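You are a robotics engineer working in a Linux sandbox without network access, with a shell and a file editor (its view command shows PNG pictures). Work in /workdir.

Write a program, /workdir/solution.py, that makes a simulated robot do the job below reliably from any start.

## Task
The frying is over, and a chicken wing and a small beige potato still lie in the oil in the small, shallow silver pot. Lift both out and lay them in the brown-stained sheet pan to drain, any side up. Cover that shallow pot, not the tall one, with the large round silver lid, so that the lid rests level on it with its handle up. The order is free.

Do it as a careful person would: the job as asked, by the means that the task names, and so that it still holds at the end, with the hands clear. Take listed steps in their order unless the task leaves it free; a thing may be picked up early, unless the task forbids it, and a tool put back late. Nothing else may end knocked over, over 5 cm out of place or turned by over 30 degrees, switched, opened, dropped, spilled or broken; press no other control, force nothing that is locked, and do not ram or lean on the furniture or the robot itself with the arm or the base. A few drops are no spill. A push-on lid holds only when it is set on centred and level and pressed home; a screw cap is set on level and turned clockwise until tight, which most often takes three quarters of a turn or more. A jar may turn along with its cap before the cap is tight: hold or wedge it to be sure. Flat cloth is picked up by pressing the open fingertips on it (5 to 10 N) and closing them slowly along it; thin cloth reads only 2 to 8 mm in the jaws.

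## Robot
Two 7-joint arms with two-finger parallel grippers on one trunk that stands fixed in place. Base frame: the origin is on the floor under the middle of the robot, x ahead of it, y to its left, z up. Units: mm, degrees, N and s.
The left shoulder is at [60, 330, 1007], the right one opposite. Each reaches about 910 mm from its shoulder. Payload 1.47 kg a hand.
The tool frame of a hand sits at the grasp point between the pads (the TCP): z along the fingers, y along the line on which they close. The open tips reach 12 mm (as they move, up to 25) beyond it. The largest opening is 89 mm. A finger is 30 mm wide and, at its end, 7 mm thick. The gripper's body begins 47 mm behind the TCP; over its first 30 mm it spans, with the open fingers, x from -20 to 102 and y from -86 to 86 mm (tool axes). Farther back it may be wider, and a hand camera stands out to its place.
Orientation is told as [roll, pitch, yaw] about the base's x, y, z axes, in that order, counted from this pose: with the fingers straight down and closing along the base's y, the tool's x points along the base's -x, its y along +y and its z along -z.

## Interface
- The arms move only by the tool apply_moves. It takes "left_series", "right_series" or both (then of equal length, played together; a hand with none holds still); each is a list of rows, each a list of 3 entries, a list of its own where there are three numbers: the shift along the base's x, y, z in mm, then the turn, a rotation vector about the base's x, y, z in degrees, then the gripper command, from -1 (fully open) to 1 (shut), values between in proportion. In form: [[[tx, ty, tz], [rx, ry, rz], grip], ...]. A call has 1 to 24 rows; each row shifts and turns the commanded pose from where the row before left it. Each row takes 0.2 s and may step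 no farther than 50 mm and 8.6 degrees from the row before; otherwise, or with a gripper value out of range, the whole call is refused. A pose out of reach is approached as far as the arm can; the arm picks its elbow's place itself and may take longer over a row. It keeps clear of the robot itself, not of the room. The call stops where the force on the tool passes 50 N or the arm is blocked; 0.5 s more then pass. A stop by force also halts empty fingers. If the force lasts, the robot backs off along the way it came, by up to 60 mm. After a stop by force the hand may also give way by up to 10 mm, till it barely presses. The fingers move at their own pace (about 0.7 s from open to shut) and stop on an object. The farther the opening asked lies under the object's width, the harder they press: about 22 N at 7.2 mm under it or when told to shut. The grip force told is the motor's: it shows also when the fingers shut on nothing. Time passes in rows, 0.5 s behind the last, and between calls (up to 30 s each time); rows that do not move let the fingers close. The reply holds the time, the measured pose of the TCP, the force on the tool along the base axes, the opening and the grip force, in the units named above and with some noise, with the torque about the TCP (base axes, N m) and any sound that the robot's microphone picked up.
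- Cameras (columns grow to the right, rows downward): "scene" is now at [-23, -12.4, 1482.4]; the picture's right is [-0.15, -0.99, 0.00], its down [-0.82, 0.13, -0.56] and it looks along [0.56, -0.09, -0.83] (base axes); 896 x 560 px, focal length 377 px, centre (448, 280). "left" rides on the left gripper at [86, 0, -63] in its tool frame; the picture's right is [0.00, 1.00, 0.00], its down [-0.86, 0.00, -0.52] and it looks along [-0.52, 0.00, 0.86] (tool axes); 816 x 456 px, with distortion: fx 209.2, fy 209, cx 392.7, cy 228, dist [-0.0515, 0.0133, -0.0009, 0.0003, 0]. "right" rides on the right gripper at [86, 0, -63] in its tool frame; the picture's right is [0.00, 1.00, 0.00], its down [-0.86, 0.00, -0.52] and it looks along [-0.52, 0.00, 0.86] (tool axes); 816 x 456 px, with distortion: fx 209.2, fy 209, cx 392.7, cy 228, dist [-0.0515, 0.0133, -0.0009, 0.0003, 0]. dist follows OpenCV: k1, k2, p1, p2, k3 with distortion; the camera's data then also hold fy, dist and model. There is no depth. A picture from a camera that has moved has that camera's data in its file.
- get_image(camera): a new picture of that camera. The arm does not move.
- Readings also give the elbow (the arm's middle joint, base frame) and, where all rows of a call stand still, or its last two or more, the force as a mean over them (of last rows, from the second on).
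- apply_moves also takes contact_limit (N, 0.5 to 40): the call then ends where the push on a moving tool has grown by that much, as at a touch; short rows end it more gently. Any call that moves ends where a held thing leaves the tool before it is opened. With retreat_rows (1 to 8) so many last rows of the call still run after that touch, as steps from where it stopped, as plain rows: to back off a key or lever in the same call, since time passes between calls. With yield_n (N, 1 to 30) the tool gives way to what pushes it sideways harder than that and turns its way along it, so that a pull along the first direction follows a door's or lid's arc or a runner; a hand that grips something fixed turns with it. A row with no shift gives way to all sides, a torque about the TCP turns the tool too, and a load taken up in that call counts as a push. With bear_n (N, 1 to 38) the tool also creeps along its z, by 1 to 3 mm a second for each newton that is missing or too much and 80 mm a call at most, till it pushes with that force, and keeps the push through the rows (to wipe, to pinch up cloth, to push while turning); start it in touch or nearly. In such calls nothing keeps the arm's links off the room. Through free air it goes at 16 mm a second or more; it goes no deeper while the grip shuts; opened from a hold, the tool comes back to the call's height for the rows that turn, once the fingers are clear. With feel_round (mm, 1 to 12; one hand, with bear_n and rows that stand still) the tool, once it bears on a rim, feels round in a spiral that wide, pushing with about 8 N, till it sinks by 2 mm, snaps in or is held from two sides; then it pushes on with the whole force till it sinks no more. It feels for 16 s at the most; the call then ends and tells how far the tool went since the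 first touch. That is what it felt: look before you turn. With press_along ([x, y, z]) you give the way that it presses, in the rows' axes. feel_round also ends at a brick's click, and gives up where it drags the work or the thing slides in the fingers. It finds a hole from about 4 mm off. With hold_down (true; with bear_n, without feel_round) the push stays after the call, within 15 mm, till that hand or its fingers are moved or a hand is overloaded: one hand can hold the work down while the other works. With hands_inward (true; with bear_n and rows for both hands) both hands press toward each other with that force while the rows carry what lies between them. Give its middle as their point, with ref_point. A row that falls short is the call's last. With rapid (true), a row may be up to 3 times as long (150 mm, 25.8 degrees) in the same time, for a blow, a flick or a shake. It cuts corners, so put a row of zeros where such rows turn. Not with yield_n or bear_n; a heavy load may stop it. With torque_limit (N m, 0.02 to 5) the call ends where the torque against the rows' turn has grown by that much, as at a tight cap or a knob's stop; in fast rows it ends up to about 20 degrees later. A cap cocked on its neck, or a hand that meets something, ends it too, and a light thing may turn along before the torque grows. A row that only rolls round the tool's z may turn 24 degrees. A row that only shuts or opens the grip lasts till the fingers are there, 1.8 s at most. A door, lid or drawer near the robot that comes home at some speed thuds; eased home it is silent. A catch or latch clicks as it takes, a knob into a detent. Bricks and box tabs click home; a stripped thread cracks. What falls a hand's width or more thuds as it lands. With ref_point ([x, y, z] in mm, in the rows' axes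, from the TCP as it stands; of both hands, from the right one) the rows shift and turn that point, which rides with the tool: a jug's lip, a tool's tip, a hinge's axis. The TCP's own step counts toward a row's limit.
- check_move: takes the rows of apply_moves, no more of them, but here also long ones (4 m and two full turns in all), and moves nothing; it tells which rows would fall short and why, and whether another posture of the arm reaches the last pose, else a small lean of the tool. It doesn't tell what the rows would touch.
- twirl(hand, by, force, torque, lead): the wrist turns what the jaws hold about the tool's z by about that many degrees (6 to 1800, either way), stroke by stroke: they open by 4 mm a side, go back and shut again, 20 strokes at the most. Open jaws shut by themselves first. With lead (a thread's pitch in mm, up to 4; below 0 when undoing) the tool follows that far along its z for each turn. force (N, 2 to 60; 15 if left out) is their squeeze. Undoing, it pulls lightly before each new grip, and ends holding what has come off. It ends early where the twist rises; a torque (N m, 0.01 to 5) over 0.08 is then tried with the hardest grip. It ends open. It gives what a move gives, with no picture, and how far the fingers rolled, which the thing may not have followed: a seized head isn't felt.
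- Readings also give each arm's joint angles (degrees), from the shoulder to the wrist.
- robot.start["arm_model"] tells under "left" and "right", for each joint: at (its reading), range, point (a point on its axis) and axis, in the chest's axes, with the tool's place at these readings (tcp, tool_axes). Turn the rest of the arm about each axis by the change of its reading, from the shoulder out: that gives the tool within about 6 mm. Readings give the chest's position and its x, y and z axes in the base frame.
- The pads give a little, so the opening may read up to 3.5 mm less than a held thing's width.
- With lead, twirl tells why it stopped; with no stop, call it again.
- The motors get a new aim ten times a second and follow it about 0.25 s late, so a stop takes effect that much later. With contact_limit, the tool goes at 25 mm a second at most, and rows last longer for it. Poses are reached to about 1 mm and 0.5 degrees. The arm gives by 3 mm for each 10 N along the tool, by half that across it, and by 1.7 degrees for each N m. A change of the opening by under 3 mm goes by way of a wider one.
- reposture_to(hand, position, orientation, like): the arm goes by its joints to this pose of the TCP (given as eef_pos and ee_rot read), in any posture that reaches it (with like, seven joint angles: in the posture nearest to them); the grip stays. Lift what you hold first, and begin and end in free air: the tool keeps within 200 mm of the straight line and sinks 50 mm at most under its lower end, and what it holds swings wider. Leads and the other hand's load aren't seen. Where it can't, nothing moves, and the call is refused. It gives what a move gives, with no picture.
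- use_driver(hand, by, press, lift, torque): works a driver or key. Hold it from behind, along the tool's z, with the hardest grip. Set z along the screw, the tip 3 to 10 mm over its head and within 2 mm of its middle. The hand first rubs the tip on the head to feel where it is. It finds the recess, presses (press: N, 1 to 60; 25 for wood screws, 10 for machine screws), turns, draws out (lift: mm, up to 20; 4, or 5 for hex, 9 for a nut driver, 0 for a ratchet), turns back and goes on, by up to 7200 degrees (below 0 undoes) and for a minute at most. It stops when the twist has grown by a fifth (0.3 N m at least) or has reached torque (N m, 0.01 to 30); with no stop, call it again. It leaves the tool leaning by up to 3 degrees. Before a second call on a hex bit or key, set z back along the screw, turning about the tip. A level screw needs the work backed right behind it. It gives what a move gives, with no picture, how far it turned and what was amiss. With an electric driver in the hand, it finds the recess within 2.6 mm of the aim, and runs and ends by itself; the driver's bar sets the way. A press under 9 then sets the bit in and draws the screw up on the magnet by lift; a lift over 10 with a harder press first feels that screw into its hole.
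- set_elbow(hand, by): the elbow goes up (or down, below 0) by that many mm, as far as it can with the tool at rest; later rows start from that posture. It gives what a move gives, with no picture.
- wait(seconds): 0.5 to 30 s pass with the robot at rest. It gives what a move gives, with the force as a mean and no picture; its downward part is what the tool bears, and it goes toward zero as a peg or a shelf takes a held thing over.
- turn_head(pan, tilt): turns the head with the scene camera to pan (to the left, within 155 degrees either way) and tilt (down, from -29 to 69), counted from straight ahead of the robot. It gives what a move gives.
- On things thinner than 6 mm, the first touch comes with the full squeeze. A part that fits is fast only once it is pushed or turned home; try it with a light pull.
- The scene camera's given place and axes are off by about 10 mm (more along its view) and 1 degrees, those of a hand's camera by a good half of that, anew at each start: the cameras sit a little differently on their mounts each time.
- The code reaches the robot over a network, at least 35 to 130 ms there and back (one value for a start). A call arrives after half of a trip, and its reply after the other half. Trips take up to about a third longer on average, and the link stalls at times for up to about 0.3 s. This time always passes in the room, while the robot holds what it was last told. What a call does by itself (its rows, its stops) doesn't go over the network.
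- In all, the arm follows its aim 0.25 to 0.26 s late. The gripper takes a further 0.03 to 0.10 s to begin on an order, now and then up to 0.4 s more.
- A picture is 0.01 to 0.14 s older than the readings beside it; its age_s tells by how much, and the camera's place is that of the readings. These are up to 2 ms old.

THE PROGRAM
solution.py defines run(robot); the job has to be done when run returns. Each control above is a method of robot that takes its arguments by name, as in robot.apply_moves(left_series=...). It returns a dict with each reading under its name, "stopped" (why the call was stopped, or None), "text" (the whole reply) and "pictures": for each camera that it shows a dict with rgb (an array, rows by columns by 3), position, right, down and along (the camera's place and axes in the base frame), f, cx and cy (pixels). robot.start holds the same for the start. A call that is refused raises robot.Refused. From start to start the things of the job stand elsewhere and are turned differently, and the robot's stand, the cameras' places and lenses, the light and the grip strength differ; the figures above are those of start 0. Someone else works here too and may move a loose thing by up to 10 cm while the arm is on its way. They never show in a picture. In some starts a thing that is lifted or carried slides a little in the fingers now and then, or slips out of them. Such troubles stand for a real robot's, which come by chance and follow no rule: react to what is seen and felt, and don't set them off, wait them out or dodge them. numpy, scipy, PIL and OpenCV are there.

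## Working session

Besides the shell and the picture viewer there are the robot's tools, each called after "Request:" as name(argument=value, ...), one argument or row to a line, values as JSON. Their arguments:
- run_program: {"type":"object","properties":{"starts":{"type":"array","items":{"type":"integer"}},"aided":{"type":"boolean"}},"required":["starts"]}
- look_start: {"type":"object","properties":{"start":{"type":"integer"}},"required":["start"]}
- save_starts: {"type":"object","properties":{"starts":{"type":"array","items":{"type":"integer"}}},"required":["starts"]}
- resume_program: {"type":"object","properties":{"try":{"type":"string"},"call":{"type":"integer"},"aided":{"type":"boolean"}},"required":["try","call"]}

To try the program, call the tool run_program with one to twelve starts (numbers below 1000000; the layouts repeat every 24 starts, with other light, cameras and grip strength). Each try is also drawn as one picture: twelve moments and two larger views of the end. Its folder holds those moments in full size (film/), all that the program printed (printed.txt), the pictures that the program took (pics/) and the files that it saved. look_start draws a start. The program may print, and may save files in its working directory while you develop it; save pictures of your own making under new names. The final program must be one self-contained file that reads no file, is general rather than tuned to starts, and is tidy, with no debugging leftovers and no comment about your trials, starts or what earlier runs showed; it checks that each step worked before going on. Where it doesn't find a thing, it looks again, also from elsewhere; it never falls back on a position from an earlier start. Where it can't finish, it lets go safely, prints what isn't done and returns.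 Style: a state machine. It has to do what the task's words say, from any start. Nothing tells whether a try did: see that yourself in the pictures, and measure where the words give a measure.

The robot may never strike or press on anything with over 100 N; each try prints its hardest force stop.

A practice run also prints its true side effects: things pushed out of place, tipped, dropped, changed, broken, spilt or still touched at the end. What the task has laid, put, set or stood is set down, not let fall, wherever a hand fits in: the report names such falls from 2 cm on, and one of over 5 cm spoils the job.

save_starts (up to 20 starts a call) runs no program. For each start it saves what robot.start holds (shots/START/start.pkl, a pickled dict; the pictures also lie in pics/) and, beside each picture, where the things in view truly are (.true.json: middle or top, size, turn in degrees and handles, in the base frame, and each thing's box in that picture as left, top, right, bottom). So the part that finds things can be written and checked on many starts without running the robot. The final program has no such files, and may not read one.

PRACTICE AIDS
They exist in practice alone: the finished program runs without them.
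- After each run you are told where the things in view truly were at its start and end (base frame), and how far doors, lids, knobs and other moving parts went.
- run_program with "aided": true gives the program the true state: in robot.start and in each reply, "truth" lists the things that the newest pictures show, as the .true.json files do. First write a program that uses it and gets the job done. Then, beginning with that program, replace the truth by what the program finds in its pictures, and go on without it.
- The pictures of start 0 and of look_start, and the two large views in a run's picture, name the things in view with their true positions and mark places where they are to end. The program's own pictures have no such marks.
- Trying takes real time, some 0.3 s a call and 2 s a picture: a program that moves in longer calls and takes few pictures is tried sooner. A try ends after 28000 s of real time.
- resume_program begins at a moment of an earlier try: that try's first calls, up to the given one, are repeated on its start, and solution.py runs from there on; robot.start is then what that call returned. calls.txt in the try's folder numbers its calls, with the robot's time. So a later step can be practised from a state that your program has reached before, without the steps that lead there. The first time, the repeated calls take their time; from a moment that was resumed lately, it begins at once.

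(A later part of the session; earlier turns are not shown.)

```bash
cd /workdir && cat src/b_vision.py src/c_find.py
```

```text
# ---------------------------------------------------------------------------- vision

class View:
    """A picture and its camera; `mount` corrects the camera's stated pose (shift, then turn)."""

    def __init__(self, picture, mount=np.zeros(6)):
        self.picture = picture
        axes = np.array([picture["right"], picture["down"], picture["along"]], float).T
        self.position = np.array(picture["position"], float) + axes @ mount[:3]
        self.axes = axes @ rotation(mount[3:])
        self.focal = np.array([picture["f"], picture.get("fy", picture["f"])], float)
        self.middle = np.array([picture["cx"], picture["cy"]], float)
        self.distortion = picture.get("dist", np.zeros(5))

    def project(self, points):
        """Pixels of points; far outside the picture for those beside or behind the camera."""
        local = (np.asarray(points, float) - self.position) @ self.axes
        ahead = local[..., 2] > 0.3 * np.linalg.norm(local, axis=-1)
        x, y = np.moveaxis(local[..., :2] / np.where(ahead, local[..., 2], np.inf)[..., None], -1, 0)
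        k1, k2, p1, p2, k3 = self.distortion
        r2 = x * x + y * y
        scale = 1 + r2 * (k1 + r2 * (k2 + r2 * k3))
        bent = np.stack([x * scale + 2 * p1 * x * y + p2 * (r2 + 2 * x * x),
                         y * scale + 2 * p2 * x * y + p1 * (r2 + 2 * y * y)], -1)
        return np.where(ahead[..., None], bent * self.focal + self.middle, -1000.0)

    def sample(self, points):
        """Colours at a 2-D array of points, and whether each lies in the picture."""
        pixels = self.project(points).astype(np.float32)
        rgb = np.asarray(self.picture["rgb"], np.float32)
        inside = ((pixels >= 0) & (pixels <= [rgb.shape[1] - 1, rgb.shape[0] - 1])).all(-1)
        return cv2.remap(rgb, pixels, None, cv2.INTER_LINEAR, borderMode=cv2.BORDER_REPLICATE), inside

    def brightness(self, points):
        """Log brightness, so that contrasts do not depend on the exposure."""
        colours, inside = self.sample(points)
        return np.log(colours.mean(-1) + 20.0), inside


def plane_grid(centre, half, step):
    """Points of a level square about `centre`; rows run along x and columns along y."""
    ticks = np.arange(-(half // step), half // step + 1) * step
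    x, y = np.meshgrid(ticks, ticks, indexing="ij")
    return np.stack([x, y, np.zeros_like(x)], -1) + np.asarray(centre, float)


def edge_field(view, grid):
    """Directions in which the picture darkens on a grid; strong edges have unit length."""
    level, inside = view.brightness(grid)
    level = cv2.GaussianBlur(level, (0, 0), 0.9)
    slope = -np.stack(np.gradient(level), -1)
    valid = ndimage.binary_erosion(inside, iterations=2)[..., None]
    return (valid * slope / (np.linalg.norm(slope, axis=-1, keepdims=True) + 0.02)).astype(np.float32)


def ring_score(view, grid, radius):
    """For every grid point, how well a bright disc of this radius about it fits the picture."""
    step = grid[1, 0, 0] - grid[0, 0, 0]
    offsets = plane_grid(np.zeros(3), radius + 3 * step, step)[..., :2]
    distance = np.linalg.norm(offsets, axis=-1, keepdims=True)
    weight = np.exp(-0.5 * ((distance - radius) / (0.7 * step)) ** 2)
    kernel = (weight / weight.sum() * offsets / np.maximum(distance, 1.0)).astype(np.float32)
    field = edge_field(view, grid)
    return sum(cv2.filter2D(field[..., i], -1, kernel[..., i], borderType=cv2.BORDER_CONSTANT)
               for i in (0, 1))


def search_rings(view, rings, around, half, heights):
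    """Foot point and score of the best match of coaxial rings (radius, height, weight)."""
    best = (None, -np.inf)
    for height in heights:
        grid = plane_grid(at_height(around, height), half + rings[0][0], 4.0)
        score = sum(weight * ring_score(view, grid + lift * UP, radius) for radius, lift, weight in rings)
        score[np.abs(grid[..., :2] - around[:2]).max(-1) > half] = -1.0
        index = np.unravel_index(score.argmax(), score.shape)
        if score[index] > best[1]:
            best = (grid[index], float(score[index]))
    return best


def rim_travel(before, after, centre, radius):
    """How far a rim has moved between two pictures of a fixed camera, or None if it is hidden."""
    half, step = 150.0, 2.0
    near = plane_grid(centre, radius + 12, step)
    band = np.abs(np.linalg.norm(near - centre, axis=-1) - radius) < 10
    pattern = edge_field(before, near) * band[..., None]
    field = edge_field(after, plane_grid(centre, radius + 12 + half, step))
    score = cv2.matchTemplate(field, pattern, cv2.TM_CCORR) / np.sum(pattern ** 2)
    index = np.unravel_index(score.argmax(), score.shape)
    return np.append(np.array(index) * step - half, 0.0) if score[index] > 0.35 else None


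def rim_points(view, centre, radius, reach):
    """Points near a circle where the picture darkens most sharply on the way outward."""
    outward = heading(np.arange(0.0, 360.0, 3.0))
    offsets = np.arange(-reach - 2, reach + 2.1, 0.5)
    level, inside = view.brightness(centre + outward[:, None] * (radius + offsets)[:, None])
    fall = -ndimage.gaussian_filter1d(np.exp(level), 2.0, axis=1, order=1)[:, 4:-4]
    rows, peak = np.arange(len(fall)), fall.argmax(1).clip(1, fall.shape[1] - 2)
    before, top, after = (fall[rows, peak + i] for i in (-1, 0, 1))
    keep = inside.all(1) & (top > 1.5) & (top >= np.maximum(before, after))
    shift = 0.25 * (before - after) / np.minimum(before - 2 * top + after, -1e-6)
    return (centre + outward * (radius + offsets[4:-4][peak] + shift)[:, None])[keep]


def rim_misfit(origin, rays, centre, radius, normal=UP):
    """How far outside a circle each ray passes."""
    hits = origin + rays * (((centre - origin) @ normal) / (rays @ normal))[:, None]
    return np.linalg.norm(hits - centre, axis=1) - radius


def robust_fit(misfit, start):
    return least_squares(misfit, start, loss="cauchy", f_scale=0.8).x


def fit_rim(view, centre, radius):
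    """Middle of a level rim of known radius, and the share of the rim that confirms it."""
    for reach in (12, 5):
        rays = rim_points(view, centre, radius, reach) - view.position
        if len(rays) < 20:
            return centre, 0.0
        centre = robust_fit(lambda c: rim_misfit(view.position, rays, c, radius), centre)
    return centre, np.sum(np.abs(rim_misfit(view.position, rays, centre, radius)) < 1.5) / 120


def calibrate_mount(pictures, centres, radius):
    """Camera correction under which one rim, seen from several sides, is in one place.

    Returns the correction, the rim's middle and the worst picture's share of fitting points.
    """
    sights = []
    for picture, centre in zip(pictures, centres):
        view = View(picture)
        points = rim_points(view, centre, radius, 4)
        points = points[np.abs(rim_misfit(view.position, points - view.position, centre, radius)) < 2]
        sights.append((picture, (points - view.position) @ view.axes))

    def misfits(x):
        views = [(View(picture, x[3:]), local) for picture, local in sights]
        return [rim_misfit(v.position, local @ v.axes.T, x[:3], radius) for v, local in views]

    prior = np.array([0.25, 0.25, 0.15, 2.0, 2.0, 2.0])
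    start = np.r_[np.mean(centres, 0), np.zeros(6)]
    fit = least_squares(lambda x: np.concatenate(misfits(x) + [x[3:] * prior]), start,
                        loss="soft_l1", f_scale=0.8).x
    return fit[3:], fit[:3], min(np.mean(np.abs(m) < 1.2) for m in misfits(fit))


def tint(colours):
    """Log ratios red to green and green to blue, which shade and exposure leave alone."""
    level = np.log(np.asarray(colours, np.float32) + 8.0)
    return level[..., :2] - level[..., 1:]


def white_point(pictures):
    """Tint of grey things: most bright, unclipped pixels show concrete or bare metal."""
    pixels = np.concatenate([np.asarray(p["rgb"])[::4, ::4].reshape(-1, 3) for p in pictures])
    return np.median(tint(pixels[(pixels.mean(1) > 90) & (pixels.max(1) < 250)]), 0)


def find_pot(view, around, half, heights):
    """Foot point of the shallow pot from a distant view, or None."""
    rings = [(POT_LIP, POT_HEIGHT, 1.0), (POT_BASE, 2.0, 0.6)]
    foot, score = search_rings(view, rings, around, half, heights)
    return foot if score > 0.7 else None


def measure_rim(view, foot, half, radius, height):
    """Foot point of a round thing near `foot` from a close view of its rim, or None."""
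    heights = foot[2] + np.array([-12.0, 0.0, 12.0])
    rough, _ = search_rings(view, [(radius, height, 1.0)], foot, half, heights)
    centre, share = fit_rim(view, rough + height * UP, radius)
    return centre - height * UP if share > 0.5 else None


def find_pot_rim(view, foot):
    """Foot point of the pot from a close view, when its height is only roughly known."""
    rough, _ = search_rings(view, [(POT_LIP, POT_HEIGHT, 1.0)], foot, 150, foot[2] + np.arange(-60.0, 61.0, 10.0))
    return measure_rim(view, rough, 12, POT_LIP, POT_HEIGHT)


def pot_handle_bearing(view, pot):
    """Direction of the line through the pot's handles: two bright loops round dark holes."""
    bars = [(156, y) for y in range(-30, 31, 6)] + [(x, y) for x in range(126, 151, 6) for y in (-40, 40)]
    holes = [(137, y) for y in range(-20, 21, 5)]
    angles = np.arange(0.0, 360.0, 2.0)
    frames = np.stack([heading(angles), heading(angles + 90)], 1)
    bright, dark = (view.brightness(pot + POT_HANDLE_HEIGHT * UP + np.array(spots) @ frames)[0].mean(1)
                    for spots in (bars, holes))
    return float(angles[np.argmax((bright - dark).reshape(2, -1).sum(0))])


def find_lid(view, around, half):
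    """Foot point of the lid from a distant view, or None."""
    rings = [(LID_RADIUS, LID_PLATE, 1.0), (LID_GROOVE[0], LID_PLATE, 0.5), (LID_GROOVE[1], LID_PLATE, -0.5)]
    foot, score = search_rings(view, rings, around, half, around[2] + NEAR_HEIGHTS)
    return at_height(foot, around[2]) if score > 0.7 else None


def lid_bar_bearing(view, lid):
    """Direction of the lid's bar handle, the only straight line on the smooth plate."""
    grid = plane_grid(lid + (LID_BAR - 10) * UP, 45, 1.0)
    level, _ = view.brightness(grid)
    along_x, along_y = np.gradient(cv2.GaussianBlur(level, (0, 0), 1.2))
    middle = np.linalg.norm((grid - lid)[..., :2], axis=-1) < 28
    doubled = np.sum((along_x + 1j * along_y)[middle] ** 2)
    return float(np.degrees(np.angle(doubled)) / 2 + 90)


@dataclass
class Pan:
    centre: np.ndarray
    yaw: float

    def local(self, points):
        """Coordinates along and across the pan."""
        return (np.asarray(points) - self.centre) @ heading(np.array([self.yaw, self.yaw + 90.0])).T

    def margin(self, points):
        """How far points lie inside the pan's outer edge."""
        return (np.array(PAN_HALF) - np.abs(self.local(points))).min(-1)

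    def wall(self):
        """Points along the pan's sloping wall."""
        grid = plane_grid(self.centre, 290, 4.0)
        return grid[np.abs(self.margin(grid) - 10) < 10]


def find_pan(view, white, around, half):
    """The pan as a thin bright rectangle round a brown patch, or None."""
    step = 4.0
    grid = plane_grid(around + PAN_RIM * UP, half + 280, step)
    colours, inside = view.sample(grid)
    shade = tint(colours) - white
    brown = (inside & (shade[..., 0] > 0.15) & (shade[..., 1] > 0.05)).astype(np.float32)
    ridge = cv2.morphologyEx(view.brightness(grid)[0], cv2.MORPH_TOPHAT, np.ones((5, 5)))
    ridge = inside * ridge / (ridge + 0.1)
    offsets = plane_grid(np.zeros(3), 290, step)
    within = np.abs(grid[..., :2] - around[:2]).max(-1) <= half
    best = (None, 0.5)
    for yaw in np.arange(0.0, 180.0, 2.0):
        depth = Pan(np.zeros(3), yaw).margin(offsets)
        parts = [(ridge, np.exp(-0.5 * ((depth - 2.5) / 2.5) ** 2), 1.0), (brown, depth > 70, 0.4)]
        score = within * sum(weight * cv2.filter2D(image, -1, (kernel / kernel.sum()).astype(np.float32))
                             for image, kernel, weight in parts)
        index = np.unravel_index(score.argmax(), score.shape)
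        if score[index] > best[1]:
            best = (Pan(grid[index] - PAN_RIM * UP, yaw), score[index])
    return best[0]


@dataclass
class Piece:
    """A piece of food: the middle of its thickest part, and its outline at that height."""
    name: str
    core: np.ndarray
    outline: np.ndarray

    def shifted(self, travel):
        return Piece(self.name, self.core + travel, self.outline + travel)


def food_masks(colours, white):
    """Where a picture shows the yellow of the potato and the pink of the wing."""
    red, yellow = np.moveaxis(cv2.GaussianBlur((tint(colours) - white).astype(np.float32), (0, 0), 1.2), -1, 0)
    glaring = colours[..., 0] > 250
    potato = (yellow > 0.17) & (yellow < 0.45) & (glaring | (red > 0.03)) & (red < 0.25)
    pale = (yellow < 0.13) & (red < 0.25) & ~ndimage.binary_dilation(potato, iterations=3)
    pink = pale & (red > 0.07)
    # Glare hides the pink: a small glaring patch that borders on pink belongs to the wing.
    smooth = ndimage.gaussian_gradient_magnitude(colours.mean(-1), 1.0) < 4
    patches, _ = ndimage.label(glaring & pale & smooth)
    small = np.bincount(patches.ravel()) < 2000
    bordering = np.unique(patches[ndimage.binary_dilation(pink, iterations=4)])
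    joined = np.isin(patches, bordering) & small[patches]
    return {"potato": potato, "wing": pink | (ndimage.binary_dilation(joined, iterations=4) & glaring & pale)}


def find_food(view, white, centre, half, allowed):
    """Pieces lying on the level of `centre` where `allowed(points)` holds, by name."""
    grid = plane_grid(centre + FOOD_RADIUS * UP, half, 1.0)
    colours, inside = view.sample(grid)
    usable = inside & allowed(grid) & (colours.mean(-1) > 70)
    pieces = {}
    for name, mask in food_masks(colours, white).items():
        mask = ndimage.binary_fill_holes(ndimage.binary_opening(mask & usable, iterations=2))
        depth = ndimage.distance_transform_edt(mask)
        labels, count = ndimage.label(mask)
        radii = np.array(ndimage.maximum(depth, labels, np.arange(count + 1))) / FOOD_RADIUS
        label = np.abs(radii - 1).argmin()
        if 0.7 < radii[label] < 1.5:
            blob = labels == label
            core = grid[blob & (depth > 0.8 * depth[blob].max())].mean(0)
            pieces[name] = Piece(name, core, grid[blob & (depth < 1.2)])
    return pieces
```

```bash
cd /workdir && cat src/e_plan.py debug.py inject.py ed.py; ls runs | tail -30
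```

```text
# ---------------------------------------------------------------------------- planning

ROOM = 9.0
PUSH_OPENING = 12.0


def candidate_frames(direction, tilt, spread=60):
    """Orientations, with their lean and twist, that lean within `spread` of a direction.

    The fingers close within `tilt` of level, and the body and camera stay well above their tips.
    """
    sets = np.array([(aside, lean, twist) for lean in range(0, 57, 4) for twist in range(-140, 141, 7)
                     for aside in (range(-spread, spread + 1, 15) if lean else [0])], float)
    swings = rotation(-sets[:, 1:2] * heading(direction + sets[:, 0] + 90.0))
    frames = swings @ rotation((direction + sets[:, 2:]) * UP) @ STRAIGHT_DOWN
    shape = hand_points(50.0)
    body, tips = ((frames[:, 2] @ part[ConvexHull(part).vertices].T).min(1)
                  for part in (shape[shape[:, 2] < -45], shape[shape[:, 2] > 0]))
    keep = (body - tips > 33) & (np.abs(frames[:, 2, 1]) < np.sin(np.radians(tilt)))
    return frames[keep], sets[keep, 1], np.abs(sets[keep, 2])


def placed(points, positions, frames):
    """Points of the tool frame in the base frame, for each pose."""
    return points @ np.swapaxes(frames, -1, -2) + positions[..., None, :]


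def pot_clearance(points, pot):
    """Least distance of each set of points from the pot's wall."""
    aside = np.abs(np.hypot(points[..., 0] - pot[0], points[..., 1] - pot[1]) - (POT_RADIUS + POT_INNER) / 2)
    aside -= (POT_RADIUS - POT_INNER) / 2
    above = points[..., 2] - pot[2] - POT_HEIGHT
    return np.where((aside > 0) & (above > 0), np.hypot(aside, above), np.maximum(aside, above)).min(-1)


@dataclass
class Grasp:
    piece: Piece
    position: np.ndarray
    frame: np.ndarray
    width: float
    opening: float
    clearance: float
    merit: float


def pinch(piece, frames):
    """For each frame: the point between the pads' contacts, their distance, and their skew."""
    across = frames[:, :, 1] * [1, 1, 0]
    across /= np.linalg.norm(across, axis=1, keepdims=True)
    along = np.cross(UP, across)
    u, v = ((piece.outline - piece.core) @ axis.T for axis in (across, along))
    extents, contacts = [], []
    for sign in (1, -1):
        out = np.where(np.abs(v) < 22, sign * u, -100.0)
        touching = out > out.max(0) - 1.2
        extents.append(out.max(0))
        contacts.append((v * touching).sum(0) / touching.sum(0))
    width = extents[0] + extents[1]
    middle = piece.core + across * (extents[0] - extents[1])[:, None] / 2
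    middle += along * (contacts[0] + contacts[1])[:, None] / 2
    return middle, width, np.degrees(np.arctan2(np.abs(contacts[0] - contacts[1]), width))


def plan_grasp(hand, piece, obstacles, pot, tight=False):
    """The grasp that best keeps off the pot and low obstacles (sets of points), reaching down to the floor.

    A tight grasp, for a piece at the wall, opens less and takes it with the edge of the pads.
    """
    frames, leans, twists = candidate_frames(hand.bearing_to(piece.core), 21.0, 180 if tight else 60)
    middles, widths, skews = pinch(piece, frames)
    if tight:
        along = np.cross(UP, frames[:, :, 1])
        middles += along * np.clip(0.15 * along @ (pot - piece.core), -8, 8)[:, None]
    tilts = np.degrees(np.arcsin(np.abs(frames[:, 2, 1])))
    corner = 15 * np.abs(frames[:, 2, 0]) + (widths / 2 + 7) * np.abs(frames[:, 2, 1])
    depth = np.maximum((FOOD_RADIUS - 1 - corner) / -frames[:, 2, 2], 4.0)
    tips = middles + frames[:, :, 2] * depth[:, None]
    tips[:, 2] = piece.core[2] - FOOD_RADIUS + 1 + corner
    positions = tips - frames[:, :, 2] * finger_tip(np.minimum(widths, FULL_OPENING))[:, None]
    usable = (skews < (30 if tight else 22)) & (widths < 64) & hand.suits(positions, frames)
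    openings = np.round((widths + (12 if tight else 22)) / 4) * 4
    best = None
    for opening in np.unique(openings[usable]):
        group = np.flatnonzero(usable & (openings == opening))
        shape = np.vstack([hand_points(opening), hand_points(widths[group].mean() - 2)])
        points = placed(shape, positions[group], frames[group])
        low = points[..., 2] < piece.core[2] + FOOD_RADIUS + 4
        gaps = np.full(low.shape, np.inf)
        for obstacle in obstacles:
            gaps[low] = np.minimum(gaps[low], cKDTree(obstacle[:, :2]).query(points[low][:, :2])[0] + 5)
        clearance = np.minimum(pot_clearance(points, pot), gaps.min(1))
        merits = (np.minimum(clearance, 18) - 0.25 * skews[group] - 0.3 * tilts[group]
                  - 0.04 * leans[group] - 0.01 * twists[group] - 0.1 * widths[group])
        top = merits.argmax()
        if best is None or merits[top] > best.merit:
            index = group[top]
            best = Grasp(piece, positions[index], frames[index], widths[index], opening, clearance[top], merits[top])
    return best


def plan_push(hand, piece, travel, pot):
    """Pose with the fingertips on the back slope of a piece, to push it along from, or None."""
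    way = travel / np.linalg.norm(travel)
    aside = np.cross(UP, way)
    middle = piece.core + aside * ((piece.outline.mean(0) - piece.core) @ aside) / 2
    frames, _, twists = candidate_frames(hand.bearing_to(piece.core), 6.0, 180)
    face = np.array([(x, y, 0) for x in np.arange(-15.0, 16.0, 1.5) for y in (-12, -6, 6, 12)])
    faces = face @ np.swapaxes(frames, 1, 2)
    shape, radius = hand_points(PUSH_OPENING), FOOD_RADIUS
    best = (None, -np.inf)
    for back in range(4, 37, 4):
        spots = faces[..., :2] - back * way[:2]
        lifts = np.sqrt(np.maximum(radius ** 2 - np.sum(spots ** 2, -1), 9.0)) - faces[..., 2]
        contacts = spots[np.arange(len(frames)), lifts.argmax(1)]
        slopes = np.minimum(-contacts @ way[:2] / radius, 0.8)
        positions = middle - back * way + np.outer(lifts.max(1), UP) - finger_tip(PUSH_OPENING) * frames[:, :, 2]
        usable = np.flatnonzero((slopes > 0.25) & (np.abs(contacts @ aside[:2]) < 9)
                                & hand.suits(positions, frames) & hand.suits(positions + travel, frames))
        clearances = np.minimum(*(pot_clearance(placed(shape, end, frames[usable]), pot)
                                  for end in (positions[usable], positions[usable] + travel)))
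        for index, clearance in zip(usable, clearances):
            merit = (min(clearance, 9) + 6 * slopes[index] - 0.05 * back - 0.01 * twists[index]
                     - 5 * abs(frames[index, :, 1] @ way))
            if clearance > 1 and merit > best[1]:
                best = ((positions[index], frames[index]), merit)
    return best[0]


def plan_shift(hand, piece, pot):
    """The travel toward the pot's middle after which a piece is best grasped, or None."""
    outward = heading(hand.bearing_to(pot))
    travels = [(pot + offset * outward - piece.core) * [1, 1, 0] for offset in (-16, -8, 0, 8, 16, 24)]
    grasps = [(plan_grasp(hand, piece.shifted(travel), [], pot), travel) for travel in travels]
    grasps = [(grasp.merit, travel) for grasp, travel in grasps if grasp and grasp.clearance > ROOM + 2]
    return max(grasps, key=lambda pair: pair[0])[1] if grasps else None


def plan_lay(hand, held, pan, taken, pot):
    """Pose in which a held piece (given in the tool frame) meets the pan's floor, or None."""
    spots = plane_grid(pan.centre + PAN_FLOOR * UP, 280, 14.0).reshape(-1, 3)
    spots = spots[pan.margin(spots) > 75]
    for other in taken:
        spots = spots[np.linalg.norm((spots - other)[:, :2], axis=1) > 115]
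    frames, leans, twists = candidate_frames(hand.bearing_to(pan.centre), 12.0)
    cores = frames @ held.core
    outlines = placed(held.outline[::6], -cores, frames)
    gripper = placed(hand_points(hand.opening), -cores, frames)[..., 2].min(1)
    heights = np.max([np.full(len(frames), FOOD_RADIUS), 6 - outlines[..., 2].min(1), -gripper], 0)
    positions = spots[:, None] + heights[:, None] * UP - cores
    spans, places = pan.local(pan.centre + outlines), pan.local(spots)[:, None]
    margins = (PAN_HALF - np.maximum(places + spans.max(1), -places - spans.min(1))).min(-1)
    off_middle = np.maximum(np.linalg.norm(spots - pan.centre, axis=1) - 65, 0)
    costs = (heights + 0.1 * np.ptp(outlines[..., 2], axis=1) + 0.02 * twists + 0.03 * leans
             + 0.25 * np.maximum(75 - margins, 0)
             + (0.06 * off_middle + 0.02 * np.linalg.norm(spots - pot, axis=1))[:, None])
    costs[~hand.suits(positions, frames) | (margins < 42)] = np.inf
    if not np.isfinite(costs).any():
        return None
    spot, index = np.unravel_index(costs.argmin(), costs.shape)
    return positions[spot, index], frames[index]




# ---- development only
import pickle as _pk, time as _tm
class _Spy:
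    def __init__(s,r): s.r=r; s.start=r.start; s.Refused=r.Refused; s.T={}; s.n=0; s.t=0; s.log=[]; s.job=None; s.state=''; s.see(r.start)
    def see(s,d):
        for t in d.get('truth') or []:
            k=[k for k in('wing','potato','lid','fry pot','pan','') if k in t['name']][0].replace('fry ','')
            if not k or 'centre' not in t: continue
            p=np.array(t['centre'])
            if k in s.T and np.linalg.norm(p-s.T[k][0])>4 and not (s.job and s.job.held): print('   ~',k,s.T[k][0],'->',p,'yaw',t.get('yaw'),'tilt',t.get('tilt'),'call',s.n)
            s.T[k]=(p,t.get('yaw'))
    def __getattr__(s,n):
        f=getattr(s.r,n)
        def g(**k):
            d=f(**k); s.n+=1; s.t=d.get('t',s.t); s.see(d)
            if d.get('stopped') and 'as much as was asked' not in d['stopped']: print('   ! stop',s.n,d['stopped'][:150])
            snd=[l for l in d.get('text','').split('\n') if 'sound' in l.lower() or 'heard' in l.lower()]
            if snd: print('   ! ',snd[0][:100],s.n)
            if n=='get_image':
                import inspect
                j=s.job; fn=[x.function for x in inspect.stack()[1:7] if x.function not in('look','look_at','g')]
                p=dict(list(d['pictures'].values())[0]); p['rgb']=cv2.imencode('.png',p['rgb'])[1]
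                s.log.append(dict(pic=p,cam=k['camera'],call=s.n,fn=fn,T=dict(s.T),mount=j.hand.mount if j.hand else None,white=j.white,pot=j.pot,pan=j.pan and (j.pan.centre,j.pan.yaw),held=type(j.held).__name__))
            return d
        return g
_print=print; _buf=[]; _dbg=open('dbg.txt','w'); _seq=[]
def print(*a):
    t=' '.join(map(str,a))
    if t in Job.VISITS: _buf.append(t); _seq.append(t); return
    _print(*_buf,t.strip() if t.strip()[0]=='[' else t,file=_dbg,flush=True); _buf.clear()
    if not t.strip().startswith(('[','~','in the pan','the lid lies')): _print(_seq[-1] if _seq else '',t.strip())
def run(robot):
    np.set_printoptions(precision=1,suppress=True,linewidth=200)
    spy=_Spy(robot); job=spy.job=Job(spy)
    for name in Job.VISITS:
        def wrap_(f,name=name):
            def g():
                r=f(); h=job.hand; o=''
                if name in('calibrate','inspect_pot','cover_pot','check_lid') and 'pot' in spy.T: o+=f' potErr {job.pot-spy.T["pot"][0]+[0,0,50]}'
                if name=='calibrate': o+=f' mount {h.mount}'
                if r=='pick_piece' and name!='pick_piece': G=job.grasp; o+=f' {G.piece.name} cl {G.clearance:.0f} w {G.width:.0f} polar {h.to_polar(G.position,G.frame).round()}'
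                if name in('pick_piece','pick_lid'): o+=f' width {h.opening} q {np.round(h.reading[h.side+"_joint angles"])}'
                if h and (h.flipped or h.reading[h.side+'_joint angles'][5]<6): o+=f' WRIST {np.round(h.reading[h.side+"_joint angles"])}'
                print(f'     [{spy.n} t={spy.t:.0f}]'+o); return r
            return g
        setattr(job,name,wrap_(getattr(job,name)))
    if 'truth' in robot.start and 'inject' in globals(): inject(job,spy)
    try: job.run()
    finally:
        _pk.dump(spy.log,open('log.pkl','wb'))
        _print(' '.join(dict(survey='',calibrate='C',inspect_pot='i',draw_pot='DRAW',shift_piece='sh',pick_piece='P',lay_piece='L',check_pan='c',seek_piece='SEEK',return_pot='r',sight_pot='s',pick_lid='PL',cover_pot='CV',check_lid='cl',recover='REC').get(s,s) for s in _seq))

LIDS={(316,-210):0,(375,-155):1,(342,-243):2,(371,-153):3,(442,305):4,(373,-110):5,(389,-68):6,(292,-249):7,(327,-327):8,(315,-228):9,(395,-102):10,(484,-232):11,(320,-272):12,(281,-224):13,(508,-41):14,(364,-146):15,(429,-163):16,(444,-187):17,(448,309):18,(396,-55):19,(349,-123):20,(524,-242):21,(358,-147):22,(379,-177):23}
def inject(job,spy):
    lay=LIDS[min(LIDS,key=lambda k:flat_distance(k,spy.T['lid'][0]))]; todo=list(PLAN.get(lay,[])); _print('layout',lay,todo)
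    carry=job.carry; cnt=Counter()
    def let_go():
        h=job.hand; h.open_to(h.opening+25); h.open_to(0); job.last_held_at=h.position; raise Trouble('(injected slip)')
    def c(position,frame=None,step=30.0):
        h=job.hand; name=getattr(job.held,'name','lid'); key=(_seq[-1],name); cnt[key]+=1
        if todo and todo[0][:3]==(*key,cnt[key]):
            t=todo.pop(0); frame=h.frame if frame is None else frame
            if isinstance(t[3],float): h.move(*h.from_polar(h.to_polar(h.position,h.frame)*(1-t[3])+t[3]*h.to_polar(position,frame)),step)
            else:
                p=job.pot+t[3][0]*heading(h.bearing_to(job.pot)+t[3][1]); h.rise_to(job.rim_height+25); h.move(*h.above(p-h.frame@job.held.core,h.frame,job.rim_height+25))
            cnt.clear(); let_go()
        carry(position,frame,step)
    job.carry=c
    def once(name,fn,after=False):
        f=getattr(job,name); done=[]
        def g(*a):
            if not done and not after: done.append(1); fn()
            r=f(*a)
            if not done: done.append(1); fn()
            return r
        setattr(job,name,g)
    for t in list(todo):
        if t[0]=='lid_off':
            todo.remove(t); once('track_pot',lambda t=t:setattr(job,'pot',job.pot+t[1]),True)
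        if t[0]=='lid_moved':
            todo.remove(t); once('locate_lid',lambda t=t:setattr(job,'lid',job.lid+t[1]),True)
        if t[0]=='pan_moved':
            todo.remove(t); once('lay_piece',lambda t=t:setattr(job,'pan',Pan(job.pan.centre+t[1],job.pan.yaw+10)))
PLAN={0:[('lay_piece','potato',1,0.33),('lay_piece','wing',1,0.6),('lid_off',[25,25,0])],
 1:[('lay_piece','potato',1,1.0),('lay_piece','wing',1,0.85),('cover_pot','lid',3,0.4)],
 2:[('pick_piece','potato',2,(80,170)),('lid_moved',[60,70,0]),('pan_moved',[-70,60,0]),('cover_pot','lid',3,0.6)],
 4:[('pick_piece','potato',2,(80,20)),('pick_piece','wing',2,(70,-100)),('cover_pot','lid',2,1.0)]}
class F:
    def __init__(s,k):
        import glob; s.f=k if k.endswith('.py') else glob.glob(f'src/{k}_*.py')[0]; s.s=open(s.f).read()
    def __enter__(s): return s
    def __exit__(s,*e):
        if e[0] is None: open(s.f,'w').write(s.s)
    def rep(s,a,b):
        assert a in s.s,a; s.s=s.s.replace(a,b)
    def sub(s,a,b,new):
        i=s.s.index(a); j=s.s.index(b,i); s.s=s.s[:i]+new+s.s[j:]
019_start257
019_start258
019_start259
019_start260
019_start261
019_start263
019_start265
019_start266
019_start336
019_start358
020_start0
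020_start1
020_start2
020_start4
021_start0
021_start1
021_start2
021_start4
022_start11868
022_start123462
022_start250014
022_start333345
022_start402775
022_start51237
022_start618340
022_start73418
022_start777007
022_start864211
022_start90211
022_start999983
```

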